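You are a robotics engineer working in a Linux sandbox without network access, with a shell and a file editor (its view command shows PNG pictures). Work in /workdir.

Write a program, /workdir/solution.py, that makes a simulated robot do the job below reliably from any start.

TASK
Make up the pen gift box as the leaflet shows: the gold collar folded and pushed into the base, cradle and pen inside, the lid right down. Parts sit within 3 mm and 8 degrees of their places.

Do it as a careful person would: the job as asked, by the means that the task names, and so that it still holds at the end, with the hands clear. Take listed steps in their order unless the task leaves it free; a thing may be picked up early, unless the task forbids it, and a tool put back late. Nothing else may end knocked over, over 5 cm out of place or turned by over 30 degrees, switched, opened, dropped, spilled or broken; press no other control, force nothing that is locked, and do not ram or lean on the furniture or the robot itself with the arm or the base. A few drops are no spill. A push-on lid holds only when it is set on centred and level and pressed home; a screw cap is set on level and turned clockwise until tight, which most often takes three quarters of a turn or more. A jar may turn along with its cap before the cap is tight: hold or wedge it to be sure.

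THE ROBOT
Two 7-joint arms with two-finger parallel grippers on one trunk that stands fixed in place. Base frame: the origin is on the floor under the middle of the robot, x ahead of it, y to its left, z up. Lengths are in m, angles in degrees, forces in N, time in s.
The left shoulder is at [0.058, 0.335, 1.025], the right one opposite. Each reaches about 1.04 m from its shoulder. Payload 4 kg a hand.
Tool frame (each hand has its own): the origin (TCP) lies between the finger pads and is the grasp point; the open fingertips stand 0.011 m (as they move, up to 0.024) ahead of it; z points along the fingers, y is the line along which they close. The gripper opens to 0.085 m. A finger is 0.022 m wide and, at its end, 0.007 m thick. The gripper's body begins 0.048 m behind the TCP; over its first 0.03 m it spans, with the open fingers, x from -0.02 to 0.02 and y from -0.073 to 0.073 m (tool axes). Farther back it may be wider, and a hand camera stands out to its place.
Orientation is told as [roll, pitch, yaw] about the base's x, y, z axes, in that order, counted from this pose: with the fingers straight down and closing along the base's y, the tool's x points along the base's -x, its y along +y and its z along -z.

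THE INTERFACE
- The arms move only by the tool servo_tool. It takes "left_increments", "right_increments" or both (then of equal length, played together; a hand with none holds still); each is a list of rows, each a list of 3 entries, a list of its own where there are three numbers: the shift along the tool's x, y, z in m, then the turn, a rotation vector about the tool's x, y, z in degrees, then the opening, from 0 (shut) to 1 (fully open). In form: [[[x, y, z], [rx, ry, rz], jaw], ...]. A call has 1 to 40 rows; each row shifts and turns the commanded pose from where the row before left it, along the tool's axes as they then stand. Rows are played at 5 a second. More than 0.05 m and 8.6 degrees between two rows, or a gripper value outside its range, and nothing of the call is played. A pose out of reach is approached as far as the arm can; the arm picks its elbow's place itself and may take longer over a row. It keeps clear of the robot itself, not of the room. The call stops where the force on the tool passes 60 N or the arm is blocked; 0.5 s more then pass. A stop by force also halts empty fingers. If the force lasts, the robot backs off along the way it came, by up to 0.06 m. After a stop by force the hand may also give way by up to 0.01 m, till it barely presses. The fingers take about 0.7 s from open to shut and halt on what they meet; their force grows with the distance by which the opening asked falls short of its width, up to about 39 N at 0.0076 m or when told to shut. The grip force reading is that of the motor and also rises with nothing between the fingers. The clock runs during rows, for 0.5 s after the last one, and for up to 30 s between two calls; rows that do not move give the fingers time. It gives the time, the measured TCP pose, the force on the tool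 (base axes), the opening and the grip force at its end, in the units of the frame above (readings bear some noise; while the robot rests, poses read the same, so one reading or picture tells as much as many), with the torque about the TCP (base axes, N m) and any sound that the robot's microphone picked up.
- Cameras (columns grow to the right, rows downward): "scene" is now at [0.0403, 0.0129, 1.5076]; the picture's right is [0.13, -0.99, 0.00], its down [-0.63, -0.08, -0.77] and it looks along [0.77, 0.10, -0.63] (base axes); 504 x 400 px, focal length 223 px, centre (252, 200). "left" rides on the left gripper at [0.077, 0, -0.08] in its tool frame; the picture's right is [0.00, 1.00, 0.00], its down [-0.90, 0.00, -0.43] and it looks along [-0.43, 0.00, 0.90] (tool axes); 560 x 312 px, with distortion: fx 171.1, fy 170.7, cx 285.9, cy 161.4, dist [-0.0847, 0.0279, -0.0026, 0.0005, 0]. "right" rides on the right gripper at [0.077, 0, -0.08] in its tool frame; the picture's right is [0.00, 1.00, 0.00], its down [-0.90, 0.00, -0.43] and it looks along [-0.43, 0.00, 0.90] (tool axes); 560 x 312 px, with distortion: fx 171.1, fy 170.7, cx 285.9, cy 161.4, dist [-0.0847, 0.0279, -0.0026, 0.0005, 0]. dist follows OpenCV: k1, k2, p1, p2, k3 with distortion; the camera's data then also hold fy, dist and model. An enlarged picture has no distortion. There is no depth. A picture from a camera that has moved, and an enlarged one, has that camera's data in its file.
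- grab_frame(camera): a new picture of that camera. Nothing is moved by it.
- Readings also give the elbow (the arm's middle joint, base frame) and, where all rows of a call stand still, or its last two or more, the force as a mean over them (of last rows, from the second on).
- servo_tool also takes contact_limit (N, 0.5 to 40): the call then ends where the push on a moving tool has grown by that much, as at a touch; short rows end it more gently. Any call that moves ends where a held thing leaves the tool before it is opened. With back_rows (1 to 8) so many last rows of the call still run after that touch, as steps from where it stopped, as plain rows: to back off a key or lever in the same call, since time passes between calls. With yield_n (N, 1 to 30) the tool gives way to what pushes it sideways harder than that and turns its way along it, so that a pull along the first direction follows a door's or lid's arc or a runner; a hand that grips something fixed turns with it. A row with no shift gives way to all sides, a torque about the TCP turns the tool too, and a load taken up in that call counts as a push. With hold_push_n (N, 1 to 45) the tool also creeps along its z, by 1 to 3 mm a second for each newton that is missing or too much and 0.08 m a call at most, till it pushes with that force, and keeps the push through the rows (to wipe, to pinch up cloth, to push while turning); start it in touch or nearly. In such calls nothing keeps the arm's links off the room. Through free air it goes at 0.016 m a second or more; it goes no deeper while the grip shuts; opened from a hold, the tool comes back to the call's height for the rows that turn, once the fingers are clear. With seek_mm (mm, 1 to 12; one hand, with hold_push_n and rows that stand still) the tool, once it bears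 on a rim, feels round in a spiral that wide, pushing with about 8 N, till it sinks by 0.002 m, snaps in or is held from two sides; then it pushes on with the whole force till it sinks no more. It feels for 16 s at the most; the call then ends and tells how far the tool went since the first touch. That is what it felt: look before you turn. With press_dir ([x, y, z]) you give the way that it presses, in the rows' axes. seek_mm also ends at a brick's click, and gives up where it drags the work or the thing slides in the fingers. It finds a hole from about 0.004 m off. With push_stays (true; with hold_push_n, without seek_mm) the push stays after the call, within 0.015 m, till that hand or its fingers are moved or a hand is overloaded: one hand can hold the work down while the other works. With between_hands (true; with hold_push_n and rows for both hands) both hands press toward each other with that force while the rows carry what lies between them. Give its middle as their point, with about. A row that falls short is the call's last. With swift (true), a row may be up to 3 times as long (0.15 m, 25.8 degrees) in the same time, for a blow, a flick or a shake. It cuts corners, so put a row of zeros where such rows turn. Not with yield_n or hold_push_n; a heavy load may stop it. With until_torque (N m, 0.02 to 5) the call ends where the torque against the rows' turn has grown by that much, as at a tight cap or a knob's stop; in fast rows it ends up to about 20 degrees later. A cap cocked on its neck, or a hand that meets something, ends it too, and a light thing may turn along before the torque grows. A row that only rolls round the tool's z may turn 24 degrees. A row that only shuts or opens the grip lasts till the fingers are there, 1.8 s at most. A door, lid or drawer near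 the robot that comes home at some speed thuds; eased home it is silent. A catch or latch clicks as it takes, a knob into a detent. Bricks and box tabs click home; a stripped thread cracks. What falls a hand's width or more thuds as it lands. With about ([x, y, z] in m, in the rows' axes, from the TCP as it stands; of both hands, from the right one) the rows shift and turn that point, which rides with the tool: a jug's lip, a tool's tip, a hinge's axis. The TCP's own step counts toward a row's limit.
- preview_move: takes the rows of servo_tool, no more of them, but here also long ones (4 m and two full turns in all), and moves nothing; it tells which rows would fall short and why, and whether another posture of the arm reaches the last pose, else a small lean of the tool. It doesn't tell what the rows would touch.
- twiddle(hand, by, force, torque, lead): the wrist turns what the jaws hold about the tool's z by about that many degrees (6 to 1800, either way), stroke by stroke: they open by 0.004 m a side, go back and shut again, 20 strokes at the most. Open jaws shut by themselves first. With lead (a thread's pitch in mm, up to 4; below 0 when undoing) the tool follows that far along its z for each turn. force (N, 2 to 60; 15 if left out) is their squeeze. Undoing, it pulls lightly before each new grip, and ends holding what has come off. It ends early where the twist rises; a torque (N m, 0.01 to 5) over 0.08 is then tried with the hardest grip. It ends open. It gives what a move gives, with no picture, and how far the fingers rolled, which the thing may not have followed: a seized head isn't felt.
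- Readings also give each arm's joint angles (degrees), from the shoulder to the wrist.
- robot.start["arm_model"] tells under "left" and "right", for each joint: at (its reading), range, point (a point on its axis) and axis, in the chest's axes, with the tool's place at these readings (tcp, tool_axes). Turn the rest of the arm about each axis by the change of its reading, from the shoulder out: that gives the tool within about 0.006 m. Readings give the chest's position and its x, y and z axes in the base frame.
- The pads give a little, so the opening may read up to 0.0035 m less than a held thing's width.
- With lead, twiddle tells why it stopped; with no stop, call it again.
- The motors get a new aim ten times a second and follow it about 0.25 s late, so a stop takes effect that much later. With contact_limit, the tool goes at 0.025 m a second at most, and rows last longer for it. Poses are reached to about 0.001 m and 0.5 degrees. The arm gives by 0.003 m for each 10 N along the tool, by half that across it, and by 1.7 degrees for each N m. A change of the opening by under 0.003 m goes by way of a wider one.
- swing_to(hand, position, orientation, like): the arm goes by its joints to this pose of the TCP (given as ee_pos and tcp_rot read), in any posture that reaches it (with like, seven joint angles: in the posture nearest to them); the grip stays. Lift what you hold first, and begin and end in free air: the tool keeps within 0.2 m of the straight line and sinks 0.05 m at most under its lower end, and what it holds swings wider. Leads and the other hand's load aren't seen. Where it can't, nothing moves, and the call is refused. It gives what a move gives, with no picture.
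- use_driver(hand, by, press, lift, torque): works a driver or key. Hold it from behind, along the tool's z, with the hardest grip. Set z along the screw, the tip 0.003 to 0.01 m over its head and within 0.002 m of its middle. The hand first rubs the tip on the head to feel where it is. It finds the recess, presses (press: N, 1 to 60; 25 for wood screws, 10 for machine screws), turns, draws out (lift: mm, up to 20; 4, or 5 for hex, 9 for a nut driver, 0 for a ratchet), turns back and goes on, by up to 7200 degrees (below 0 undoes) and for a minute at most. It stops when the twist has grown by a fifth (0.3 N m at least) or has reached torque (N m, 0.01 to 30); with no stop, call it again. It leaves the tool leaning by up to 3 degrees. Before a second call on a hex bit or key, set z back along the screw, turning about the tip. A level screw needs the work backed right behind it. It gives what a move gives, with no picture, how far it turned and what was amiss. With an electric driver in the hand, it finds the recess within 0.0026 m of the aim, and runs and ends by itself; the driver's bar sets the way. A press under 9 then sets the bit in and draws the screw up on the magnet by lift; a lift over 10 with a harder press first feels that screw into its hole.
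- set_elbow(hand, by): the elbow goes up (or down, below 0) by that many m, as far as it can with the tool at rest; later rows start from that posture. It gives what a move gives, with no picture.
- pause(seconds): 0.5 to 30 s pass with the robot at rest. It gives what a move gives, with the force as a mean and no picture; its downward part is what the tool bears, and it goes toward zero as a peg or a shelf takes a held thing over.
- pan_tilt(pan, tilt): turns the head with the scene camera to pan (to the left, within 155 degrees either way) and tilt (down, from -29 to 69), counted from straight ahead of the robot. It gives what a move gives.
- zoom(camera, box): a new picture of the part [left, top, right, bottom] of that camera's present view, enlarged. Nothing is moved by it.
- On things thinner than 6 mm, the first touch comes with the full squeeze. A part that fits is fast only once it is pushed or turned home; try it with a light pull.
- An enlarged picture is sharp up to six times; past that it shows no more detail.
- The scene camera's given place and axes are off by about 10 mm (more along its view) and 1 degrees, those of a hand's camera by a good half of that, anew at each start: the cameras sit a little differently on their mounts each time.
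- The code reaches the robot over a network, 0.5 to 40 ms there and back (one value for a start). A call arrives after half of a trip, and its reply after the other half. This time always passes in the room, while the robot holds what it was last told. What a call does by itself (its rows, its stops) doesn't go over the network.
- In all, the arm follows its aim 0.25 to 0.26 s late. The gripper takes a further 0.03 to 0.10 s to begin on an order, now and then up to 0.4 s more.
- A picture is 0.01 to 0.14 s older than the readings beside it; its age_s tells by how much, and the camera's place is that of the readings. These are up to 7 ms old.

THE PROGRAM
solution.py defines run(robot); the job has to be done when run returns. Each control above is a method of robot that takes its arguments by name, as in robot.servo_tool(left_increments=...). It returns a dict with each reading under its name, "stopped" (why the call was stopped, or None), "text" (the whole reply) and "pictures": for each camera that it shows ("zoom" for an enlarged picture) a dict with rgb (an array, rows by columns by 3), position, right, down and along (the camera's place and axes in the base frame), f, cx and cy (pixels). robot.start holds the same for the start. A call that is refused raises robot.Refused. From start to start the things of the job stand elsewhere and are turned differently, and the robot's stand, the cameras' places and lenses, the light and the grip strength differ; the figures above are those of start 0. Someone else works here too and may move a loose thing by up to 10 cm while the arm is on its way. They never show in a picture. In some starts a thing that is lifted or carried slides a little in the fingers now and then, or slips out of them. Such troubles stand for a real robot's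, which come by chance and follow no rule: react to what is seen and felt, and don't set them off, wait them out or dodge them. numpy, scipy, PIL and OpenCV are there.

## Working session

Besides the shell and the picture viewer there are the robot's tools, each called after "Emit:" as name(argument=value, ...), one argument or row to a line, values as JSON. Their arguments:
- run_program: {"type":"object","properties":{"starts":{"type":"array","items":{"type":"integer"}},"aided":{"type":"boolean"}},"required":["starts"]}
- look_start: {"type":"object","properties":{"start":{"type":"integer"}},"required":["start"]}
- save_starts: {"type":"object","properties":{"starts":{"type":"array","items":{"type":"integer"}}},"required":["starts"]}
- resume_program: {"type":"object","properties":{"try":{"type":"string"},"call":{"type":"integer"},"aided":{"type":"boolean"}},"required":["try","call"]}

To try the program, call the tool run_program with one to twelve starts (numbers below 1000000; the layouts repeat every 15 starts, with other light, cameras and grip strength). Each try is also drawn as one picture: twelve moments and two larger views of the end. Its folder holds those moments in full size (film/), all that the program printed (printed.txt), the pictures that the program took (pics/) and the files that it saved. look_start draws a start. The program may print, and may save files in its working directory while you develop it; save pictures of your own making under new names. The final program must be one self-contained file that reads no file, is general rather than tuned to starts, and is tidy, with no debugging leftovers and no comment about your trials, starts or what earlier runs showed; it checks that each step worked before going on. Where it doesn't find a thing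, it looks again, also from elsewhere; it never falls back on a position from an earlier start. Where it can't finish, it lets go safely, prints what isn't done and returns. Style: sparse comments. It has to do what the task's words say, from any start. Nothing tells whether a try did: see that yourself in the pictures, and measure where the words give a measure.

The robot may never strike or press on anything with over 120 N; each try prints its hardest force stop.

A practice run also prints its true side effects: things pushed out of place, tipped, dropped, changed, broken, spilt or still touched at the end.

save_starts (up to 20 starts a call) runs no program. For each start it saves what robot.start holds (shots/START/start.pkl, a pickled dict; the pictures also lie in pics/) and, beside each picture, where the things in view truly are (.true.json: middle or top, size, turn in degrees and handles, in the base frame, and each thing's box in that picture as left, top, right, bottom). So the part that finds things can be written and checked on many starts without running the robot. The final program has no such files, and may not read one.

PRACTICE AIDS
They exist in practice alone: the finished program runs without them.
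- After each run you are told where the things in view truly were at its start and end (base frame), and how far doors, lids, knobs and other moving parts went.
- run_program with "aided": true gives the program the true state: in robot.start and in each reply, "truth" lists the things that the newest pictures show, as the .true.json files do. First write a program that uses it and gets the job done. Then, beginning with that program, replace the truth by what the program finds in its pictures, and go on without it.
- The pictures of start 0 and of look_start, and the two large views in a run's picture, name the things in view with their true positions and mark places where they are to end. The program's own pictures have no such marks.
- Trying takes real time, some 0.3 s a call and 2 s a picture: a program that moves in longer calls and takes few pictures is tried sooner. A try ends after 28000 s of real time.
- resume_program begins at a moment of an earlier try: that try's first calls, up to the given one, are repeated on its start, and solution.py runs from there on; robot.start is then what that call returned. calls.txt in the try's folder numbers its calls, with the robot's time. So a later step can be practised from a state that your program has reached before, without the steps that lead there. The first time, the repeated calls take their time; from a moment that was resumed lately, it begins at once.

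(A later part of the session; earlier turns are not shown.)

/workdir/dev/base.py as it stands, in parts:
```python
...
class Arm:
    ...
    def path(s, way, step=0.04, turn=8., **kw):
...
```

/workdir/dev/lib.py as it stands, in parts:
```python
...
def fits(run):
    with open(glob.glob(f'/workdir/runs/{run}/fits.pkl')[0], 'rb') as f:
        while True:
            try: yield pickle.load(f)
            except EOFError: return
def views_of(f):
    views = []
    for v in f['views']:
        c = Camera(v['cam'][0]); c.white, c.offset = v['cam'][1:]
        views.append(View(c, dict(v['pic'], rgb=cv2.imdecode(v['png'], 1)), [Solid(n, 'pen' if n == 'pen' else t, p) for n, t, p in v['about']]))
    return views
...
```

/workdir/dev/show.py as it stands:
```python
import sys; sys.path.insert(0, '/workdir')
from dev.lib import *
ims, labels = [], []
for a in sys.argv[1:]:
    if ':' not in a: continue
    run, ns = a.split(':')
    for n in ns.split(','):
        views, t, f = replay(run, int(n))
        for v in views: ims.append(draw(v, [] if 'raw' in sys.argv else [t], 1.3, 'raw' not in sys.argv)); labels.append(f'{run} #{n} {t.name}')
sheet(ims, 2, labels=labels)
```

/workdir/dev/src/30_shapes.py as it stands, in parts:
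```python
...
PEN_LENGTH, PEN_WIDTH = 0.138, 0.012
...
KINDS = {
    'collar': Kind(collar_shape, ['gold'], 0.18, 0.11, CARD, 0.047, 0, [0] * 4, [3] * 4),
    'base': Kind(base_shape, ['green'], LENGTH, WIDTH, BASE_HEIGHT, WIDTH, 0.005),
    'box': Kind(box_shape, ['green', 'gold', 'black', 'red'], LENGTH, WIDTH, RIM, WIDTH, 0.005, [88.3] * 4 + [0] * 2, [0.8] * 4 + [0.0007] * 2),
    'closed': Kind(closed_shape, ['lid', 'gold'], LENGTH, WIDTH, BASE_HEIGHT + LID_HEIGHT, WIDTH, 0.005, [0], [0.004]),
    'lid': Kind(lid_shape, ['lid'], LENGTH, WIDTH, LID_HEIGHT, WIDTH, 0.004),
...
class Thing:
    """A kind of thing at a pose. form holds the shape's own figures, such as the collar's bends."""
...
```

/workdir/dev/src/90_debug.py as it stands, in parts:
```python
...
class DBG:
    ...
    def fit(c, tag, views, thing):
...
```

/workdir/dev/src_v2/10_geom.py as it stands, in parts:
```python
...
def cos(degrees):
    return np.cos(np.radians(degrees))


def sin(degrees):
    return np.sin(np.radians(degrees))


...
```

Emit:
run_program(
  starts=[12,22,16,17,19,26,29,18],
  aided=true,
)

```text
start 12: the program ran to its end; ended at 476 s after 356 calls; force stops 0; side effects: none; picture: runs/029_start12/film.png
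truly, at the start (base frame, m): pen box base middle [0.816, -0.023, 0.752], turned 159.0 degrees; gold card collar middle [0.604, 0.068, 0.753], turned -83.0 degrees; velvet pen cradle middle [0.82, 0.154, 0.751], turned -38.0 degrees; lacquer pen middle [0.592, -0.17, 0.749], turned 154.0 degrees; pen box lid middle [0.758, -0.244, 0.75], turned -67.0 degrees; gold card collar left wall middle [0.592, 0.166, 0.753], turned to -0.0 degrees (shut 90.0, open 0.0); gold card collar front wall middle [0.563, 0.063, 0.753], turned to -0.0 degrees (shut 90.0, open 0.0); gold card collar back wall middle [0.646, 0.073, 0.753], turned to -0.0 degrees (shut 90.0, open 0.0); gold card collar right wall middle [0.616, -0.03, 0.753], turned to -0.0 degrees (shut 90.0, open 0.0); pen rest middle [0.629, -0.181, 0.745], turned -102.0 degrees
truly, at the end (base frame, m): pen box base middle [0.698, -0.029, 0.752], turned 90.0 degrees; gold card collar middle [0.698, -0.029, 0.744], turned -90.0 degrees; velvet pen cradle middle [0.698, -0.029, 0.755], turned -91.0 degrees; lacquer pen middle [0.698, -0.029, 0.767], turned 89.0 degrees; pen box lid middle [0.698, -0.029, 0.774], turned 90.0 degrees; pen rest middle [0.629, -0.181, 0.745], turned -102.0 degrees
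truly, parts that move: gold card collar left wall turns from 90 (shut) to 0 (open) degrees: -0 at the start, -3.8 to 96.3 on the way, 89 at the end; gold card collar front wall turns from 90 (shut) to 0 (open) degrees: -0 at the start, -0 to 90 on the way, 89.3 at the end; gold card collar back wall turns from 90 (shut) to 0 (open) degrees: -0 at the start, -0 to 88.8 on the way, 88.7 at the end; gold card collar right wall turns from 90 (shut) to 0 (open) degrees: -0 at the start, -4.6 to 89.2 on the way, 89.2 at the end
The gift box is made up.

start 22: the program ran to its end; ended at 353 s after 222 calls; force stops 0; side effects: none; picture: runs/029_start22/film.png
truly, at the start (base frame, m): pen box base middle [0.783, 0.039, 0.752], turned -86.0 degrees; gold card collar middle [0.637, -0.064, 0.753], turned -80.0 degrees; velvet pen cradle middle [0.756, 0.229, 0.751], turned -119.0 degrees; lacquer pen middle [0.594, -0.321, 0.749], turned -17.0 degrees; pen box lid middle [0.843, -0.19, 0.75], turned -99.0 degrees; gold card collar left wall middle [0.62, 0.033, 0.753], turned to -0.0 degrees (shut 90.0, open 0.0); gold card collar front wall middle [0.596, -0.071, 0.753], turned to -0.0 degrees (shut 90.0, open 0.0); gold card collar back wall middle [0.679, -0.056, 0.753], turned to -0.0 degrees (shut 90.0, open 0.0); pen rest middle [0.634, -0.32, 0.745], turned -82.0 degrees; gold card collar right wall middle [0.655, -0.161, 0.753], turned to -0.0 degrees (shut 90.0, open 0.0)
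truly, at the end (base frame, m): pen box base middle [0.576, 0.165, 0.752], turned -90.0 degrees; gold card collar middle [0.584, 0.293, 0.757], turned -92.0 degrees; velvet pen cradle middle [0.756, 0.229, 0.751], turned -119.0 degrees; lacquer pen middle [0.594, -0.321, 0.749], turned -17.0 degrees; pen box lid middle [0.843, -0.19, 0.75], turned -99.0 degrees; gold card collar left wall middle [0.587, 0.386, 0.752], turned to 53.5 degrees (shut 90.0, open 0.0); gold card collar front wall middle [0.548, 0.297, 0.769], turned to 50.7 degrees (shut 90.0, open 0.0); gold card collar back wall middle [0.619, 0.295, 0.77], turned to 52.4 degrees (shut 90.0, open 0.0); pen rest middle [0.634, -0.32, 0.745], turned -82.0 degrees; gold card collar right wall middle [0.58, 0.206, 0.787], turned to 55.0 degrees (shut 90.0, open 0.0)
truly, parts that move: gold card collar left wall turns from 90 (shut) to 0 (open) degrees: -0 at the start, -3.6 to 95.1 on the way, 53.5 at the end; gold card collar front wall turns from 90 (shut) to 0 (open) degrees: -0 at the start, -0 to 60.7 on the way, 50.7 at the end; gold card collar back wall turns from 90 (shut) to 0 (open) degrees: -0 at the start, -0 to 59.8 on the way, 52.4 at the end; gold card collar right wall turns from 90 (shut) to 0 (open) degrees: -0 at the start, -4.7 to 61.4 on the way, 55 at the end
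collar: stopped in row 1 (left hand): the held thing left the tool; the commanded pose is now the measured one
collar: the base has been moved
collar: stopped in row 9 (left hand): the held thing left the tool; the commanded pose is now the measured one
collar: no wall of the collar is within reach
collar: no wall of the collar is within reach
Not done: collar, cradle, pen, lid

start 16: the program ran to its end; ended at 457 s after 341 calls; force stops 0; side effects: none; picture: runs/029_start16/film.png
truly, at the start (base frame, m): pen box base middle [0.817, 0.106, 0.752], turned 122.0 degrees; gold card collar middle [0.658, 0.16, 0.753], turned -80.0 degrees; velvet pen cradle middle [0.771, 0.315, 0.751], turned -175.0 degrees; lacquer pen middle [0.764, -0.237, 0.746], turned -12.0 degrees; pen box lid middle [0.715, -0.032, 0.75], turned 177.0 degrees; pen rest middle [0.65, -0.2, 0.745], turned -90.0 degrees; gold card collar left wall middle [0.641, 0.258, 0.753], turned to -0.0 degrees (shut 90.0, open 0.0); gold card collar front wall middle [0.617, 0.153, 0.753], turned to -0.0 degrees (shut 90.0, open 0.0); gold card collar back wall middle [0.699, 0.168, 0.753], turned to -0.0 degrees (shut 90.0, open 0.0); gold card collar right wall middle [0.675, 0.063, 0.753], turned to -0.0 degrees (shut 90.0, open 0.0)
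truly, at the end (base frame, m): pen box base middle [0.584, -0.09, 0.752], turned 89.0 degrees; gold card collar middle [0.584, -0.09, 0.744], turned -91.0 degrees; velvet pen cradle middle [0.583, -0.091, 0.755], turned 89.0 degrees; lacquer pen middle [0.583, -0.09, 0.767], turned 89.0 degrees; pen box lid middle [0.584, -0.089, 0.774], turned 89.0 degrees; gold card collar right wall middle [0.583, -0.172, 0.76], turned to 91.4 degrees (shut 90.0, open 0.0); pen rest middle [0.65, -0.2, 0.745], turned -90.0 degrees
truly, parts that move: gold card collar left wall turns from 90 (shut) to 0 (open) degrees: -0 at the start, -3.5 to 96 on the way, 87.2 at the end; gold card collar front wall turns from 90 (shut) to 0 (open) degrees: -0 at the start, -0 to 89.6 on the way, 89.4 at the end; gold card collar back wall turns from 90 (shut) to 0 (open) degrees: -0 at the start, -0 to 88.7 on the way, 88.5 at the end; gold card collar right wall turns from 90 (shut) to 0 (open) degrees: -0 at the start, -4.4 to 91.5 on the way, 91.4 at the end
The gift box is made up.

start 17: the program ran to its end; ended at 511 s after 383 calls; force stops 0; side effects: none; picture: runs/029_start17/film.png
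truly, at the start (base frame, m): pen box base middle [0.856, 0.149, 0.752], turned 171.0 degrees; gold card collar middle [0.664, 0.11, 0.753], turned -88.0 degrees; velvet pen cradle middle [0.762, 0.315, 0.751], turned -126.0 degrees; lacquer pen middle [0.657, -0.12, 0.746], turned -118.0 degrees; pen box lid middle [0.848, -0.008, 0.75], turned 45.0 degrees; pen rest middle [0.7, -0.15, 0.745], turned -90.0 degrees; gold card collar right wall middle [0.668, 0.012, 0.753], turned to -0.0 degrees (shut 90.0, open 0.0); gold card collar front wall middle [0.623, 0.109, 0.753], turned to -0.0 degrees (shut 90.0, open 0.0); gold card collar left wall middle [0.661, 0.209, 0.753], turned to -0.0 degrees (shut 90.0, open 0.0); gold card collar back wall middle [0.706, 0.112, 0.753], turned to -0.0 degrees (shut 90.0, open 0.0)
truly, at the end (base frame, m): pen box base middle [0.614, 0.032, 0.752], turned 88.0 degrees; gold card collar middle [0.614, 0.032, 0.744], turned -92.0 degrees; velvet pen cradle middle [0.614, 0.032, 0.755], turned 88.0 degrees; lacquer pen middle [0.614, 0.034, 0.767], turned -92.0 degrees; pen box lid middle [0.614, 0.032, 0.774], turned 88.0 degrees
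truly, parts that move: gold card collar right wall turns from 90 (shut) to 0 (open) degrees: -0 at the start, -5 to 89 on the way, 89 at the end; gold card collar front wall turns from 90 (shut) to 0 (open) degrees: -0 at the start, -0 to 89.7 on the way, 89.5 at the end; gold card collar left wall turns from 90 (shut) to 0 (open) degrees: -0 at the start, -3.7 to 96.3 on the way, 89.2 at the end; gold card collar back wall turns from 90 (shut) to 0 (open) degrees: -0 at the start, -0.1 to 88.8 on the way, 88.4 at the end
The gift box is made up.

start 19: the program ran to its end; ended at 431 s after 329 calls; force stops 0; side effects: none; picture: runs/029_start19/film.png
truly, at the start (base frame, m): pen box base middle [0.816, 0.15, 0.752], turned -13.0 degrees; gold card collar middle [0.649, 0.148, 0.753], turned -86.0 degrees; velvet pen cradle middle [0.737, 0.351, 0.751], turned -135.0 degrees; lacquer pen middle [0.628, -0.245, 0.746], turned -38.0 degrees; pen box lid middle [0.781, -0.043, 0.75], turned 50.0 degrees; gold card collar left wall middle [0.642, 0.246, 0.753], turned to -0.0 degrees (shut 90.0, open 0.0); gold card collar front wall middle [0.608, 0.145, 0.753], turned to -0.0 degrees (shut 90.0, open 0.0); gold card collar back wall middle [0.691, 0.151, 0.753], turned to -0.0 degrees (shut 90.0, open 0.0); pen rest middle [0.63, -0.131, 0.745], turned -104.0 degrees; gold card collar right wall middle [0.657, 0.049, 0.753], turned to -0.0 degrees (shut 90.0, open 0.0)
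truly, at the end (base frame, m): pen box base middle [0.584, -0.043, 0.752], turned -105.0 degrees; gold card collar middle [0.584, -0.043, 0.744], turned -105.0 degrees; velvet pen cradle middle [0.584, -0.043, 0.755], turned 75.0 degrees; lacquer pen middle [0.584, -0.044, 0.767], turned 75.0 degrees; pen box lid middle [0.584, -0.043, 0.774], turned 75.0 degrees
truly, parts that move: gold card collar left wall turns from 90 (shut) to 0 (open) degrees: -0 at the start, -3.7 to 99.9 on the way, 88.2 at the end; gold card collar front wall turns from 90 (shut) to 0 (open) degrees: -0 at the start, -0 to 90.1 on the way, 89.7 at the end; gold card collar back wall turns from 90 (shut) to 0 (open) degrees: -0 at the start, -0 to 88.4 on the way, 88.3 at the end; gold card collar right wall turns from 90 (shut) to 0 (open) degrees: -0 at the start, -4.2 to 90 on the way, 89.9 at the end
The gift box is made up.

start 26: the program ran to its end; ended at 635 s after 494 calls; force stops 0; side effects: none; picture: runs/029_start26/film.png
truly, at the start (base frame, m): pen box base middle [0.81, 0.165, 0.752], turned 12.0 degrees; gold card collar middle [0.626, 0.116, 0.753], turned -110.0 degrees; velvet pen cradle middle [0.741, 0.269, 0.751], turned -179.0 degrees; lacquer pen middle [0.623, -0.018, 0.746], turned 10.0 degrees; pen box lid middle [0.759, -0.014, 0.75], turned 76.0 degrees; gold card collar right wall middle [0.593, 0.023, 0.753], turned to -0.0 degrees (shut 90.0, open 0.0); gold card collar left wall middle [0.659, 0.209, 0.753], turned to -0.0 degrees (shut 90.0, open 0.0); pen rest middle [0.65, -0.15, 0.745], turned -90.0 degrees; gold card collar front wall middle [0.587, 0.13, 0.753], turned to -0.0 degrees (shut 90.0, open 0.0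); gold card collar back wall middle [0.665, 0.102, 0.753], turned to -0.0 degrees (shut 90.0, open 0.0)
truly, at the end (base frame, m): pen box base middle [0.564, -0.151, 0.752], turned -91.0 degrees; gold card collar middle [0.564, -0.151, 0.744], turned -91.0 degrees; velvet pen cradle middle [0.563, -0.15, 0.755], turned 89.0 degrees; lacquer pen middle [0.563, -0.15, 0.767], turned 89.0 degrees; pen box lid middle [0.564, -0.151, 0.774], turned 89.0 degrees; gold card collar right wall middle [0.562, -0.233, 0.76], turned to 89.0 degrees (shut 90.0, open 0.0); gold card collar front wall middle [0.538, -0.15, 0.76], turned to 89.6 degrees (shut 90.0, open 0.0); gold card collar back wall middle [0.589, -0.151, 0.76], turned to 88.3 degrees (shut 90.0, open 0.0)
truly, parts that move: gold card collar right wall turns from 90 (shut) to 0 (open) degrees: -0 at the start, -3.8 to 95.9 on the way, 89 at the end; gold card collar left wall turns from 90 (shut) to 0 (open) degrees: -0 at the start, -4.5 to 89.3 on the way, 89.1 at the end; gold card collar front wall turns from 90 (shut) to 0 (open) degrees: -0 at the start, -0 to 90 on the way, 89.6 at the end; gold card collar back wall turns from 90 (shut) to 0 (open) degrees: -0 at the start, -0.1 to 88.5 on the way, 88.3 at the end
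pen: the pen is not in its place
pen: the fingers missed the pen
pen: the fingers missed the pen
The gift box is made up.

start 29: the program ran to its end; ended at 567 s after 426 calls; force stops 0; side effects: none; picture: runs/029_start29/film.png
truly, at the start (base frame, m): pen box base middle [0.801, -0.074, 0.752], turned 57.0 degrees; gold card collar middle [0.603, -0.003, 0.753], turned -103.0 degrees; velvet pen cradle middle [0.758, 0.21, 0.751], turned 52.0 degrees; lacquer pen middle [0.592, -0.154, 0.746], turned 13.0 degrees; pen box lid middle [0.872, -0.271, 0.75], turned 23.0 degrees; gold card collar left wall middle [0.625, 0.093, 0.753], turned to -0.0 degrees (shut 90.0, open 0.0); gold card collar front wall middle [0.562, 0.006, 0.753], turned to -0.0 degrees (shut 90.0, open 0.0); pen rest middle [0.65, -0.25, 0.745], turned -90.0 degrees; gold card collar right wall middle [0.58, -0.1, 0.753], turned to -0.0 degrees (shut 90.0, open 0.0); gold card collar back wall middle [0.643, -0.013, 0.753], turned to -0.0 degrees (shut 90.0, open 0.0)
truly, at the end (base frame, m): pen box base middle [0.57, 0.215, 0.752], turned 73.0 degrees; gold card collar middle [0.57, 0.215, 0.744], turned -107.0 degrees; velvet pen cradle middle [0.57, 0.214, 0.755], turned -107.0 degrees; lacquer pen middle [0.587, 0.217, 0.753], turned 73.0 degrees; pen box lid middle [0.872, -0.271, 0.75], turned 23.0 degrees; gold card collar left wall middle [0.595, 0.294, 0.76], turned to 89.0 degrees (shut 90.0, open 0.0); gold card collar front wall middle [0.545, 0.223, 0.76], turned to 86.6 degrees (shut 90.0, open 0.0); gold card collar back wall middle [0.594, 0.208, 0.76], turned to 89.4 degrees (shut 90.0, open 0.0); pen rest middle [0.65, -0.25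, 0.745], turned -90.0 degrees; gold card collar right wall middle [0.545, 0.136, 0.76], turned to 87.7 degrees (shut 90.0, open 0.0)
truly, parts that move: gold card collar left wall turns from 90 (shut) to 0 (open) degrees: -0 at the start, -4.8 to 89.1 on the way, 89 at the end; gold card collar front wall turns from 90 (shut) to 0 (open) degrees: -0 at the start, -0 to 88 on the way, 86.6 at the end; gold card collar right wall turns from 90 (shut) to 0 (open) degrees: -0 at the start, -3.7 to 96.3 on the way, 87.7 at the end; gold card collar back wall turns from 90 (shut) to 0 (open) degrees: -0 at the start, -0.9 to 94.5 on the way, 89.4 at the end
pen: the pen is not in its place
pen: something beside the pen is under the fingers
pen: something beside the pen is under the fingers
pen: something beside the pen is under the fingers
pen: the pen is nowhere to be seen
Not done: pen, lid

start 18: the program ran to its end; ended at 477 s after 357 calls; force stops 0; side effects: none; picture: runs/029_start18/film.png
truly, at the start (base frame, m): pen box base middle [0.832, 0.013, 0.752], turned 120.0 degrees; gold card collar middle [0.684, -0.04, 0.753], turned -106.0 degrees; velvet pen cradle middle [0.768, 0.298, 0.751], turned 122.0 degrees; lacquer pen middle [0.568, -0.2, 0.751], turned -85.0 degrees; pen box lid middle [0.787, -0.297, 0.75], turned 130.0 degrees; pen rest middle [0.568, -0.2, 0.745], turned -85.0 degrees; gold card collar right wall middle [0.656, -0.134, 0.753], turned to -0.0 degrees (shut 90.0, open 0.0); gold card collar front wall middle [0.644, -0.028, 0.753], turned to -0.0 degrees (shut 90.0, open 0.0); gold card collar left wall middle [0.711, 0.055, 0.753], turned to -0.0 degrees (shut 90.0, open 0.0); gold card collar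 back wall middle [0.724, -0.051, 0.753], turned to -0.0 degrees (shut 90.0, open 0.0)
truly, at the end (base frame, m): pen box base middle [0.582, 0.044, 0.752], turned 78.0 degrees; gold card collar middle [0.583, 0.044, 0.744], turned -103.0 degrees; velvet pen cradle middle [0.582, 0.043, 0.755], turned 77.0 degrees; lacquer pen middle [0.582, 0.043, 0.767], turned 77.0 degrees; pen box lid middle [0.582, 0.044, 0.774], turned -103.0 degrees; pen rest middle [0.568, -0.2, 0.745], turned -85.0 degrees
truly, parts that move: gold card collar right wall turns from 90 (shut) to 0 (open) degrees: -0 at the start, -4.2 to 96 on the way, 87.8 at the end; gold card collar front wall turns from 90 (shut) to 0 (open) degrees: -0 at the start, -0 to 89.1 on the way, 88.5 at the end; gold card collar left wall turns from 90 (shut) to 0 (open) degrees: -0 at the start, -4.4 to 90.8 on the way, 90.4 at the end; gold card collar back wall turns from 90 (shut) to 0 (open) degrees: -0 at the start, -0.3 to 89.9 on the way, 89.5 at the end
The gift box is made up.
```

```bash
cd /workdir; sed -n '/===== collar/,$p' runs/029_start22/log.txt | grep -v " scene \[" | cut -c1-215 | tail -48
```

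```text
[62 96s] SETBACK stopped in row 1 (left hand): the held thing left the tool; the commanded pose is now the measured one at work:1629 > collar_step:1510 > prepare:1218 > shift:1168 > put_down:1077 > lower:196 > play:
[67 104s] ===== collar
[72 110s] #15 base  left [575.8 165.6 739.8] tilt [-0.  0.]  m [1.] err [-0.2  0.6 -0.2] yaw -0.3
[75 114s] #16 base  left [575.8 165.6 739.8] tilt [-0.  0.]  m [1. 1.] err [-0.2  0.6 -0.2] yaw -0.3
[76 114s] aim 0.9615 [-0.03  0.71 -5.55  0.03 -0.1   0.13]
[79 118s] #17 collar  left [637.3 -63.9 751.9] tilt [-0.1 -0.1] [-0.3 -0.   0.4  0.2] m [0.99] err [ 0.3  0.1 -0.4] yaw 0.4 walls {'l': 0, 'f': 0, 'b': 0, 'r': 0}
[82 121s] #18 collar  left [637.3 -64.  751.7] tilt [-0.1  0. ] [ 0.  -0.   0.6  0.2] m [0.99 1.  ] err [ 0.3  0.  -0.5] yaw 0.4 walls {'l': 0, 'f': 0, 'b': 0, 'r': 0}
[89 129s] grasp left collar width 0.0471 force 20.1 [ 0.7 -0.6  0.2] [-1.46 -0.7   0.55]
[94 136s] #19 collar held left [599.7  -0.5 878.2] tilt [3.3 0.7] [ 0.2  0.5 -2.5  0.2] m [1.] err [-0.3 -0.5 -0.1] yaw -0.1 walls {'l': -4, 'f': 0, 'b': 0, 'r': 0} t3
[98 140s] #20 collar held left [600.2   0.3 884.4] tilt [-0.3 -0. ] [ 0.5  1.7 -2.8  0.2] m [0.99] err [-0.8 -0.7 -0.9] yaw -0.1 walls {'l': -4, 'f': 0, 'b': 0, 'r': 0} t1
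[105 148s] pinch right 0.0017 [-0.8 -0.8 -0.1] [-0.5 -0.6 -0.9]
[110 157s] #21 collar held left [598.5   0.4 884.9] tilt [-0.3  0.3] [53.1  2.2 -2.6  0.2] m [1.] err [-0.5 -0.6 -0.3] yaw 0.4 walls {'l': -3, 'f': 53, 'b': 0, 'r': -1} t1
[114 160s] #22 collar held left [600.3   0.3 884.8] tilt [-0.3 -0.2] [53.6  2.6 -2.5  0.2] m [1.] err [-0.7 -0.7 -0.4] yaw 0.4 walls {'l': -3, 'f': 53, 'b': 0, 'r': -1} t1
[121 170s] pinch right 0.0017 [ 0.1  0.  -0.1] [ 0.2 -0.5 -0.3]
[126 180s] #23 collar held left [600.6  -0.5 884.1] tilt [ 0.3 -0.3] [54.1 54.6 -3.   0.2] m [0.99] err [-0.4 -1.5  0.9] yaw 0.3 walls {'l': -3, 'f': 53, 'b': 53, 'r': -1} t1
[133 189s] pinch right 0.0017 [0.2 0.4 0.2] [ 0.7 -0.7 -1.5]
[137 192s] #24 collar held left [600.7  -0.2 876.7] tilt [-4.6  0.2] [53.1 53.3 -1.2  3.7] m [1.] err [-0.3 -0.2  0.5] yaw 0.3 walls {'l': -1, 'f': 53, 'b': 53, 'r': -5} t5
[146 208s] pinch left 0.0013 [ 0.7  0.  -0.8] [ 0.2 -0.4  0.3]
[149 220s] swept [-1.  -1.1  0. ] [ 0.8  0.9 -0.7]
[153 225s] stands 0.9889 [0.25 2.98 0.  ] -0.2563
[153 225s] SETBACK the base has been moved at work:1629 > collar_step:1513 > set_with_both:1457
[163 251s] ===== collar
[165 252s] stands 0.9492 [-0.34  2.13  0.  ] 0.2522
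[168 259s] #25 collar  left [637.1 -63.2 751.2] tilt [0.1 0. ] [52.6 52.5 52.6 53.8] m [1.] err [ 0.1 -0.2 -1.1] yaw 0.4 walls {'l': 54, 'f': 53, 'b': 53, 'r': 55}
[171 262s] #26 collar  left [637.2 -63.3 751.3] tilt [ 0. -0.] [52.5 52.5 53.  54.4] m [1.   0.99] err [ 0.2 -0.3 -0.9] yaw 0.3 walls {'l': 54, 'f': 53, 'b': 53, 'r': 55}
[178 271s] pinch left 0.0018 [ 1.  -0.4  1.8] [ 0.7  0.5 -0.5]
[182 276s] stands 0.0 [0. 0. 0.] 0.0
[186 284s] #27 base  right [575.8 165.5 739.9] tilt [ 0. -0.]  m [0.99] err [-0.2  0.5 -0.1] yaw -0.3
[189 287s] #28 base  right [576.  165.8 740. ] tilt [-0. -0.]  m [0.99 1.  ] err [0.  0.8 0. ] yaw -0.3
[190 287s] aim 1.0 [ 2.51  0.49 -2.84  0.1   0.03 -0.26]
[195 297s] stands 0.0 [0. 0. 0.] 0.0
[196 299s] SLIDE gold card collar [ -0.8 -19.7  56.2] -> [ -1.  -18.9  63.4] tilt 2 z 0.814 w 0.0018 collar_step>set_with_one>hover>travel
[199 305s] #29 base  right [576.  165.6 739.9] tilt [-0. -0.]  m [0.99] err [-0.   0.6 -0.1] yaw -0.3
[202 308s] #30 base  right [576.3 165.7 740.1] tilt [-0. -0.]  m [0.98 1.  ] err [0.3 0.7 0.1] yaw -0.3
[203 308s] aim 1.0 [ 1.1   0.34 -0.37  0.03 -0.05  0.02]
[208 317s] stands 0.0 [0. 0. 0.] 0.0
[209 320s] SLIDE gold card collar [ -1.  -19.2  63.9] -> [133.1  10.2 114.7] tilt 11 z 0.757 w 0.0 collar_step>set_with_one>hover>travel
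[209 320s] STOP stopped in row 9 (left hand): the held thing left the tool; the commanded pose is now the measured one collar_step>set_with_one>hover>travel
[209 320s] SETBACK stopped in row 9 (left hand): the held thing left the tool; the commanded pose is now the measured one at work:1629 > collar_step:1515 > set_with_one:1480 > hover:1256 > travel:235 > play:290
[214 343s] ===== collar
[216 344s] stands 0.7869 [-0.22 -1.45  0.  ] 0.2014
[219 349s] #34 collar  left [584.  293.2 756. ] tilt [-10.7  -1.3] [51.8 52.9 52.8 52.9] m [0.99] err [-0.   0.3 -0.2] yaw 0.1 walls {'l': 54, 'f': 51, 'b': 52, 'r': 55}
[219 349s] #35 collar  left [583.9 293.2 756. ] tilt [10.7  1.4] [52.6 52.1 52.9 52.8] m [0.99] err [-0.1  0.3 -0.3] yaw 0.1 walls {'l': 54, 'f': 51, 'b': 52, 'r': 55}
[219 349s] SETBACK no wall of the collar is within reach at work:1629 > collar_step:1515 > take_tray:1349 > plan_wall_grip:1344
[220 352s] ===== collar
[222 353s] stands 0.913 [-0.25 -1.35  0.  ] 0.1563
[222 353s] SETBACK no wall of the collar is within reach at work:1629 > collar_step:1515 > take_tray:1349 > plan_wall_grip:1344
[222 353s] end cpu 21.9668
```

```bash
cd /workdir; for s in 26 29; do echo "--- $s"; sed -n '/grasp .* pen/,$p' runs/029_start$s/log.txt | grep -v " scene \[\|stands\|aim\| box " | cut -c1-170 | head -24; done
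```

```text
--- 26
[260 348s] grasp right pen width 0.0119 force 19.6 [0.4 0.5 3.1] [-0.46 -0.44  0.32]
[263 350s] #38 pen held right [621.1 -19.  798. ] tilt [ 0.5 -0.2] [0.] m [0.98] err [-0.9  0.  -1. ] yaw -0.1
[267 355s] #39 pen held right [ 562.4 -150.8  799.3] tilt [ 0.4 -0.1] [0.4] m [0.71 0.88] err [ 0.4 -0.8 -0.7] yaw -0.1
[271 357s] #40 pen held right [ 562.8 -151.1  789.2] tilt [ 0.1 -0.1] [0.5] m [0.7  0.92] err [ 0.8 -1.1 -0.8] yaw -0.0
[281 368s] pen down [-0.24  0.38  3.25] [1.3 0.1 2.3]
[290 378s] #43 cradle packed right [ 564.2 -149.6  744.6] tilt [ 0. -0.]  m [0.9  0.92] err [-0.8  0.4  0.6] yaw 0.2
[290 378s] #44 pen packed right [ 564.3 -146.6  760.8] tilt [ 0.4 -0. ] [0.] m [0.96 0.55] err [-0.7  1.4 -0.2] yaw 0.3
[291 378s] SETBACK the pen is not in its place at work:1629 > <lambda>:1621 > pack:1536
[293 383s] ===== pen
[301 393s] #48 cradle packed right [ 564.6 -149.4  744.4] tilt [-0.1  0. ]  m [0.95 0.95] err [-0.4  0.6  0.4] yaw 0.2
[301 393s] #49 pen packed right [ 564.7 -146.7  760.7] tilt [ 0.3 -0. ] [0.] m [0.97 0.73] err [-0.3  1.3 -0.3] yaw 0.3
[306 399s] #50 pen  right [ 564.8 -146.9  760.5] tilt [0.1 0. ] [0.1] m [0.92] err [-0.2  1.1 -0.5] yaw 0.2
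[311 410s] #51 pen  left [ 564.4 -146.8  760.9] tilt [0.1 0. ] [0.5] m [1.] err [-0.6  1.2 -0.1] yaw 0.1
[314 412s] #52 pen  left [ 564.6 -146.7  760.2] tilt [ 1. -0.] [0.4] m [1.   0.96] err [-0.4  1.2 -0.8] yaw 0.4
[314 412s] grip pen 2.1098 gap 0.019 tilt 3.0046 at [ 1.23 -0.   23.79] None
[322 421s] grasp left pen width 0.0181 force 34.9 [ 0.3 -0.7  1. ] [-0.82  0.31  0.75]
[323 423s] SETBACK the fingers missed the pen at work:1629 > <lambda>:1621 > pack:1533 > fetch:1240 > take:1040 > grasp:1009
[325 429s] ===== pen
[333 438s] #56 cradle packed right [ 564.2 -149.2  744.4] tilt [-0.  0.]  m [0.92 0.91] err [ 0.2 -0.2  0.4] yaw 0.3
[333 438s] #57 pen packed right [ 564.3 -146.7  760.7] tilt [ 0.3 -0. ] [0.1] m [0.97 0.79] err [ 0.3  1.3 -0.3] yaw 0.4
[338 444s] #58 pen  right [ 564.6 -146.8  760.4] tilt [0.1 0. ] [0.1] m [0.95] err [ 0.6  1.2 -0.6] yaw 0.5
[342 453s] #59 pen  left [ 564.  -146.7  760.9] tilt [0.1 0. ] [0.4] m [1.] err [-0.   1.3 -0.1] yaw 0.2
[345 455s] #60 pen  left [ 564.2 -146.5  760.3] tilt [ 0.8 -0. ] [0.4] m [1.   0.95] err [ 0.2  1.4 -0.7] yaw 0.4
[345 455s] grip pen 2.1094 gap 0.019 tilt 3.1808 at [ 1.23 -0.   23.79] None
--- 29
[253 352s] grasp right pen width 0.0115 force 27.6 [-1.  -0.1  2. ] [ 0.16 -0.27  0.23]
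[256 355s] #39 pen held right [ 669.  -109.7  800.2] tilt [1.  0.1] [-0.] m [1.] err [-1.1  0.3 -0.8] yaw -0.0
[260 359s] #40 pen held right [584.8 211.3 799.1] tilt [0.1 0.1] [0.4] m [0.73 0.97] err [-0.2 -0.7 -0.9] yaw -0.6
[264 361s] #41 pen held right [583.9 210.3 788.6] tilt [0.3 0.1] [0.5] m [0.57 0.97] err [-0.1 -0.7 -1.4] yaw -0.4
[276 374s] pen down [ 0.23 -0.16  2.27] [-2.  -1.3  5.4]
[279 378s] MOVED velvet pen cradle [0.583, 0.21, 0.757] -105.0 -> [0.583, 0.21, 0.818] -105.0 tilt 0 hand 0.09 pack>insert_pen>let_go>move
[279 378s] MOVED lacquer pen [0.584, 0.211, 0.768] 75.0 -> [0.583, 0.211, 0.83] 75.0 tilt 146 hand 0.08 pack>insert_pen>let_go>move
[280 380s] MOVED velvet pen cradle [0.583, 0.21, 0.818] -105.0 -> [0.583, 0.209, 0.755] -106.0 tilt 0 hand 0.07 measure_box>measure>look_from>travel
[280 380s] MOVED lacquer pen [0.583, 0.211, 0.83] 75.0 -> [0.604, 0.212, 0.753] 74.0 tilt 10 hand 0.06 measure_box>measure>look_from>travel
[285 384s] #44 cradle packed right [583.4 209.3 744.6] tilt [-0.2  0. ]  m [0.52 0.36] err [0.4 0.3 0.6] yaw 0.7
[285 384s] #45 pen packed right [584.5 209.5 760.5] tilt [ 0. -0.] [0.] m 0 err [-19.5  -2.5  13.5] yaw 0.6
[286 384s] SETBACK the pen is not in its place at work:1629 > <lambda>:1621 > pack:1536
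[288 391s] ===== pen
[296 400s] #49 cradle packed left [583.9 208.7 744.3] tilt [ 0.4 -0. ]  m [0.54 0.34] err [ 0.9 -0.3  0.3] yaw 0.8
[296 400s] #50 pen packed left [584.6 209.7 760.4] tilt [-0.  0.] [0.] m 0 err [-19.4  -2.3  13.4] yaw 0.6
[301 406s] #51 pen  left [599.3 206.1 760. ] tilt [-0.1  0. ] [-0.2] m [0.61] err [-4.7 -5.9 13. ] yaw -0.0
[304 411s] #52 pen  left [600.8 212.4 759.9] tilt [0.3 0. ] [-0.1] m [0.91] err [-3.2  0.3 12.9] yaw 0.5
[307 413s] #53 pen  left [603.5 212.  750.5] tilt [0.2 0. ] [-0.1] m [0.75 0.83] err [-0.5 -0.   3.5] yaw 0.2
[307 413s] grip pen 2.3097 gap 0.019 tilt 4.1888 at [-1.23 -0.   23.79] None
[313 420s] SETBACK something beside the pen is under the fingers at work:1629 > <lambda>:1621 > pack:1533 > fetch:1240 > take:1040 > grasp:1003
[315 425s] ===== pen
[323 434s] #57 cradle packed left [582.9 209.2 744.1] tilt [ 0.4 -0. ]  m [0.52 0.35] err [-0.1 -0.9  0.1] yaw -0.2
[323 434s] #58 pen packed left [583.5 210.1 760. ] tilt [0. 0.] [0.] m 0 err [-19.5  -1.9  13. ] yaw 0.7
[328 440s] #59 pen  left [598.3 206.2 760. ] tilt [-0.2  0. ] [-0.1] m [0.58] err [-4.7 -5.8 13. ] yaw 0.3
```

```bash
cd /workdir; for d in runs/02[3-9]_*; do [ -f $d/log.txt ] && grep -H "SLIDE\|SETBACK.*left the tool\|slipped" $d/log.txt | sed 's/runs\///; s/\/log.txt//; s/stopped in //; s/the held thing left the tool; the commanded pose is now the measured one at work:[0-9]* >//; s/pen box //; s/gold card //; s/velvet pen //; s/:[0-9]* > />/g' | cut -c1-160; done | tail -60; python3 dev/show.py 029_start26:40,44
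```

```text
023_start1:[57 90s] SLIDE base [-0.9  0.1 16.9] -> [-2.3 -0.1 21.7] tilt 0 z 0.808 w 0.058 collar_step>shift>put_down>travel
023_start2:[227 327s] SLIDE cradle [-2.6 -0.2 23.3] -> [-4.4  0.2 28.4] tilt 2 z 0.807 w 0.0181 _run_code>cradle_step>hover>travel
023_start3:[154 230s] SLIDE collar [ -0.4 -69.5  76.4] -> [ -1.  -65.3  82.6] tilt 7 z 0.817 w 0.0015 _run_code>recover>let_go>move
023_start3:[156 232s] SLIDE collar [ -0.9 -65.3  82.5] -> [ -1.  -37.3 106.5] tilt 32 z 0.782 w 0.0015 _run_code>recover>let_go>move
023_start4:[207 293s] SLIDE cradle [-1.1  0.1 24.1] -> [-2.3  0.2 27.8] tilt 0 z 0.756 w 0.018 _run_module_as_main>_run_code>cradle_step>lower
023_start6:[55 91s] SLIDE base [-2.9  0.3 18.6] -> [-2.7  0.3 22.5] tilt 1 z 0.81 w 0.0578 collar_step>shift>put_down>travel
023_start6:[131 213s] SLIDE collar [ -0.3 -73.1  76.7] -> [ -2.1 -70.4  74. ] tilt 0 z 0.828 w 0.0016 _run_code>collar_step>fold_collar>carry_tray
025_start1:[141 216s] SLIDE collar [ -1.  -65.6  83.7] -> [ -0.6 -61.6  89.4] tilt 5 z 0.879 w 0.0015 collar_step>fold_collar>let_go>move
025_start1:[143 218s] SLIDE collar [ -0.6 -61.5  89.4] -> [ -1.8 -31.7 110.8] tilt 31 z 0.844 w 0.0015 collar_step>fold_collar>let_go>move
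025_start1:[148 227s] SLIDE collar [ -1.1 -31.2 111.5] -> [ -1.7 -26.  112.5] tilt 4 z 0.793 w 0.0015 collar_step>set_tray>hover>travel
025_start1:[152 229s] SLIDE collar [ -1.5 -26.7 112.8] -> [ -1.6 -23.8 113.3] tilt 2 z 0.771 w 0.0015 collar_step>set_tray>hover>travel
025_start3:[167 250s] SLIDE collar [  0.7 -66.1  85.2] -> [  0.4 -61.1  91.5] tilt 5 z 0.876 w 0.0015 collar_step>fold_collar>let_go>move
025_start3:[169 252s] SLIDE collar [  0.4 -61.   91.5] -> [  0.7 -31.  111.4] tilt 31 z 0.842 w 0.0015 collar_step>fold_collar>let_go>move
025_start3:[173 258s] SLIDE collar [  0.7 -30.9 111.4] -> [  0.5 -26.  113.9] tilt 4 z 0.793 w 0.0015 collar_step>set_tray>hover>travel
025_start3:[235 336s] SLIDE base [-371.8  -79.6  -25.8] -> [-187.3   60.2   25.5] tilt 0 z 0.752 w 0.0581 prepare>shift>put_down>travel
025_start3:[238 339s] SLIDE base [-186.8   59.9   25.6] -> [-177.8   57.9   -5. ] tilt 0 z 0.752 w 0.0581 prepare>shift>put_down>move
025_start3:[239 342s] SLIDE base [-177.8   57.9   -5. ] -> [-170.9   56.8  -36.1] tilt 0 z 0.752 w 0.0581 prepare>shift>put_down>lower
025_start5:[146 222s] SLIDE collar [ -0.9 -64.5  85.5] -> [ -1.  -61.2  89.7] tilt 5 z 0.879 w 0.0018 collar_step>fold_collar>let_go>move
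025_start5:[148 225s] SLIDE collar [ -1.  -61.2  89.8] -> [ -1.9 -31.3 111. ] tilt 31 z 0.844 w 0.0018 collar_step>fold_collar>let_go>move
025_start5:[152 232s] SLIDE collar [ -1.9 -31.3 111. ] -> [ -1.3 -26.2 113.1] tilt 4 z 0.796 w 0.0018 collar_step>set_tray>hover>travel
026_start1:[138 216s] SLIDE collar [  0.7 -72.9  74.5] -> [ -3.1 -71.8  76.8] tilt 1 z 0.824 w 0.0014 _run_code>collar_step>set_with_both>carry_tray
026_start3:[58 94s] SLIDE base [-2.3 -0.1 17.9] -> [-4.8  0.5 21.6] tilt 1 z 0.806 w 0.0579 prepare>shift>put_down>travel
026_start3:[90 134s] SLIDE collar [102.4   0.3  17.1] -> [101.5  -0.1  26.1] tilt 9 z 0.87 w 0.0478 _run_code>collar_step>fold_collar>travel
026_start6:[53 86s] SETBACK row 3 (left hand):  collar_step>prepare>shift>take>move>play:290
026_start6:[257 370s] SETBACK row 3 (right hand):  <lambda>>pack>fetch>take>move>play:290
027_start7:[57 92s] SLIDE base [-5.4  0.2 17.2] -> [-8.6  0.4 21.4] tilt 1 z 0.81 w 0.0581 prepare>shift>put_down>travel
027_start7:[86 131s] SETBACK row 5 (left hand):  collar_step>fold_collar>take_blank>move>play:290
027_start7:[220 316s] SETBACK row 3 (left hand):  <lambda>>pack>fetch>take>move>play:290
027_start7:[242 347s] SLIDE cradle [-1.4 -0.1 22.8] -> [-2.6  0.3 25.6] tilt 2 z 0.809 w 0.0181 pack>insert_cradle>hover>travel
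027_start9:[290 409s] SLIDE lid [-1.1  0.2 16.8] -> [-2.4 -0.1 20.9] tilt 2 z 0.805 w 0.058 lid_step>insert_lid>hover>travel
029_start17:[58 94s] SLIDE base [-2.7  0.1 16.5] -> [-9.9  0.1 24.4] tilt 0 z 0.803 w 0.0578 prepare>shift>put_down>travel
029_start22:[61 95s] SLIDE base [-4.  -0.3 17.9] -> [-24.   -0.5  41.1] tilt 0 z 0.752 w 0.0517 prepare>shift>put_down>move
029_start22:[62 96s] SETBACK row 1 (left hand):  collar_step>prepare>shift>put_down>lower>play:290
029_start22:[196 299s] SLIDE collar [ -0.8 -19.7  56.2] -> [ -1.  -18.9  63.4] tilt 2 z 0.814 w 0.0018 collar_step>set_with_one>hover>travel
029_start22:[209 320s] SLIDE collar [ -1.  -19.2  63.9] -> [133.1  10.2 114.7] tilt 11 z 0.757 w 0.0 collar_step>set_with_one>hover>travel
029_start22:[209 320s] SETBACK row 9 (left hand):  collar_step>set_with_one>hover>travel>play:290
029_start29:[212 302s] SLIDE cradle [-2.6 -0.2 22.6] -> [-3.1 -0.3 25.2] tilt 1 z 0.81 w 0.0179 pack>insert_cradle>hover>travel
```

View /tmp/t.png

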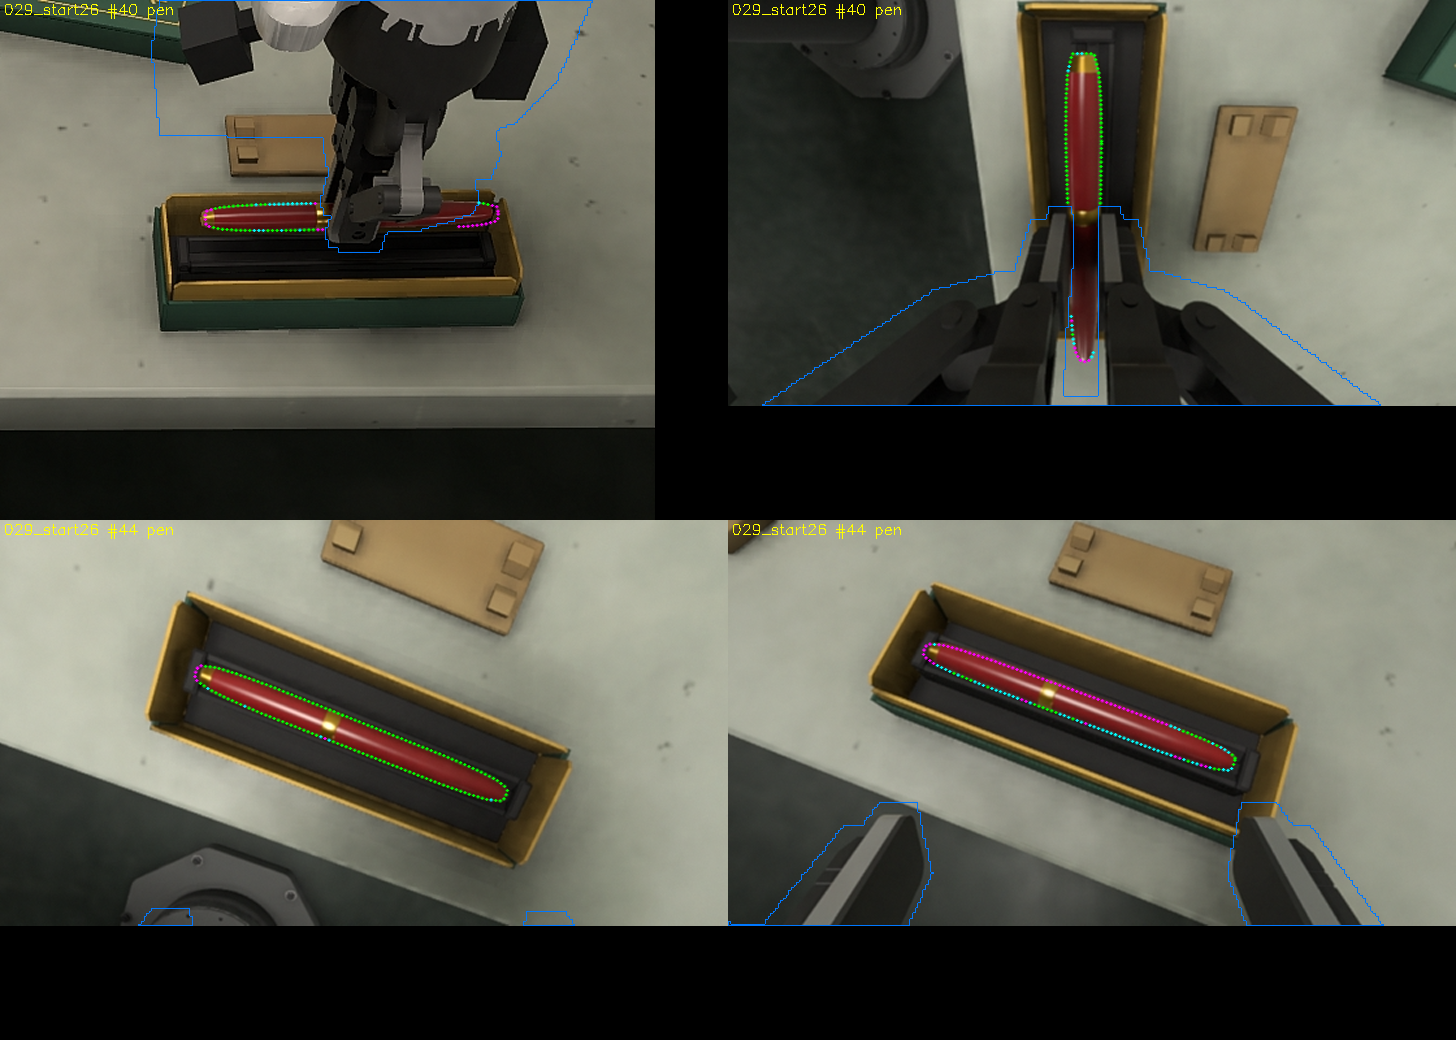

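```bash
cd /workdir; cat > /tmp/a.py <<'EOF'
import sys; sys.path.insert(0, '/workdir')
import dev.lib as L
from dev.lib import *
import os
recs = []
for run in sorted(os.path.basename(d) for d in glob.glob('/workdir/runs/02[679]_*') if os.path.exists(d+'/fits.pkl')):
    for f in fits(run):
        if f['thing'][0] == 'pen' and f['views'][-1]['cam'][0] != 'scene' and np.abs(err(Thing(*f['thing'][:3]), f)[:3]).max() < 4:
            if f['tag'] or len(f['views']) == 2: recs.append((run, f, views_of(f)))
print(len(recs))
def shape(end, r0, ring):
    def pen_shape(form):
        rings = np.array([(end, r0), ring, (0.055, 0.0053), (0.04, 0.0058)]) + [0, form[0]]
        return [('pen', np.array([[s * x, r * cos(a), PEN_WIDTH / 2 + r * sin(a)] for x, r in rings for s in (1, -1) for a in range(0, 360, 30)]))]
    return pen_shape
for end, r0, ring in [(0.069, 0.003, (0.063, 0.0046)), (0.068, 0.003, (0.063, 0.0044)), (0.068, 0.002, (0.063, 0.0044)), (0.0675, 0.002, (0.063, 0.0042)), (0.0685, 0.0015, (0.064, 0.0038)), (0.067, 0.0025, (0.063, 0.0042))]:
    KINDS['pen'] = KINDS['pen']._replace(shape=shape(end, r0, ring))
    out = {}
    for run, f, views in recs:
        g = Thing(*f['guess'][:3]); play = np.r_[f['play'][:6], 0.0005]
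        r = fit(views, g, play, f['reach'])
        e = err(r, f); out.setdefault(f['tag'], []).append([abs(e[:2] @ r.R[:2, 0]), r.match])
    print(end, r0, ring, {k: (np.sqrt(np.mean(np.array(v)[:, 0]**2)).round(2), np.array(v)[:, 0].max().round(1), np.array(v)[:, 1].mean().round(3)) for k, v in out.items()})
EOF
python3 /tmp/a.py | sed 's/np.float64//g'
```

```text
112
0.069 0.003 (0.063, 0.0046) {'': ((0.86), (1.6), (0.935)), 'held': ((0.92), (2.3), (0.925)), 'packed': ((1.08), (1.8), (0.921))}
0.068 0.003 (0.063, 0.0044) {'': ((0.62), (1.3), (0.945)), 'held': ((0.67), (1.7), (0.944)), 'packed': ((0.54), (1.1), (0.958))}
0.068 0.002 (0.063, 0.0044) {'': ((0.92), (2.4), (0.944)), 'held': ((0.85), (2.5), (0.936)), 'packed': ((0.6), (1.5), (0.935))}
0.0675 0.002 (0.063, 0.0042) {'': ((1.28), (2.4), (0.937)), 'held': ((1.19), (2.9), (0.928)), 'packed': ((1.09), (2.2), (0.916))}
0.0685 0.0015 (0.064, 0.0038) {'': ((1.63), (3.6), (0.923)), 'held': ((1.06), (2.6), (0.897)), 'packed': ((0.61), (1.3), (0.92))}
0.067 0.0025 (0.063, 0.0042) {'': ((1.44), (2.5), (0.94)), 'held': ((1.43), (3.0), (0.936)), 'packed': ((1.26), (2.2), (0.931))}
```

```bash
cd /workdir; sed -i 's/^for end, r0, ring in .*/for end, r0, ring in [(0.068, 0.0033, (0.063, 0.0044)), (0.0675, 0.0033, (0.063, 0.0044)), (0.0683, 0.003, (0.062, 0.0045)), (0.0678, 0.0036, (0.062, 0.0046)), (0.0683, 0.0033, (0.063, 0.0043))]:/' /tmp/a.py; cat >> /tmp/a.py <<'EOF'
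KINDS['pen'] = KINDS['pen']._replace(shape=shape(0.068, 0.0033, (0.063, 0.0044)))
for run, f, views in recs:
    if f['tag'] == 'packed':
        g = Thing(*f['guess'][:3]); r = fit(views, g, [0.003, 0.001, 0.002, 0, 2, 1, 0.0005], 0.005)
        print(run[-7:], ((r.p-g.p) @ g.R*1e3).round(1), round(r.lean, 1), round(r.match, 2), end=' | ')
EOF
python3 /tmp/a.py | sed 's/np.float64//g'
```

```text
112
0.068 0.0033 (0.063, 0.0044) {'': ((0.63), (1.2), (0.945)), 'held': ((0.67), (1.9), (0.938)), 'packed': ((0.52), (1.1), (0.954))}
0.0675 0.0033 (0.063, 0.0044) {'': ((0.82), (1.6), (0.946)), 'held': ((0.85), (2.1), (0.94)), 'packed': ((0.61), (1.3), (0.958))}
0.0683 0.003 (0.062, 0.0045) {'': ((0.58), (1.1), (0.943)), 'held': ((0.65), (1.8), (0.941)), 'packed': ((0.57), (1.2), (0.953))}
0.0678 0.0036 (0.062, 0.0046) {'': ((0.64), (1.2), (0.938)), 'held': ((0.7), (1.7), (0.924)), 'packed': ((0.51), (1.1), (0.944))}
0.0683 0.0033 (0.063, 0.0043) {'': ((0.58), (1.0), (0.939)), 'held': ((0.66), (1.9), (0.931)), 'packed': ((0.64), (1.3), (0.944))}
_start1 [1.8 1.  2.4] 0.4 0.96 | _start1 [0.3 0.3 0.5] 0.2 1.0 | _start3 [-0.7 -0.6  1.3] 0.3 1.0 | _start5 [-1.  -0.  -0.4] 0.3 0.99 | _start6 [-0.1 -0.6  1.5] 0.0 0.98 | _start0 [-0.1 -0.2  1.1] 0.3 0.99 | start10 [ 1.3 -0.   1.3] 0.1 0.96 | start10 [ 1.9 -1.1  0.7] 0.2 0.98 | start11 [-1.2 -0.1  1.8] 0.2 0.97 | start13 [0.3 1.2 2.5] 0.2 0.96 | start14 [-1.8 -0.9 -1.1] 0.3 0.96 | _start8 [0.2 0.6 1.2] 0.1 0.99 | _start9 [-0.2  0.7 -0.9] 0.1 0.97 | start12 [0.4 0.  0.7] 0.2 0.99 | start16 [0.7 0.8 1.9] 0.2 0.96 | start17 [0.8 2.1 1.3] 0.1 0.98 | start18 [-0.2 -0.5  1.8] 0.1 0.97 | start19 [-0.7  1.1  1.1] 0.0 0.99 | start26 [-3.1  0.6  2.6] 0.0 0.96 | start26 [-2.8  0.7  2.1] 0.1 0.97 | start26 [-2.8 -0.2  2.3] 0.2 0.97 | start26 [-2.7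  0.   2.1] 0.2 0.97 | start26 [-1.1 -0.9  0.1] 0.1 1.0 | 
```

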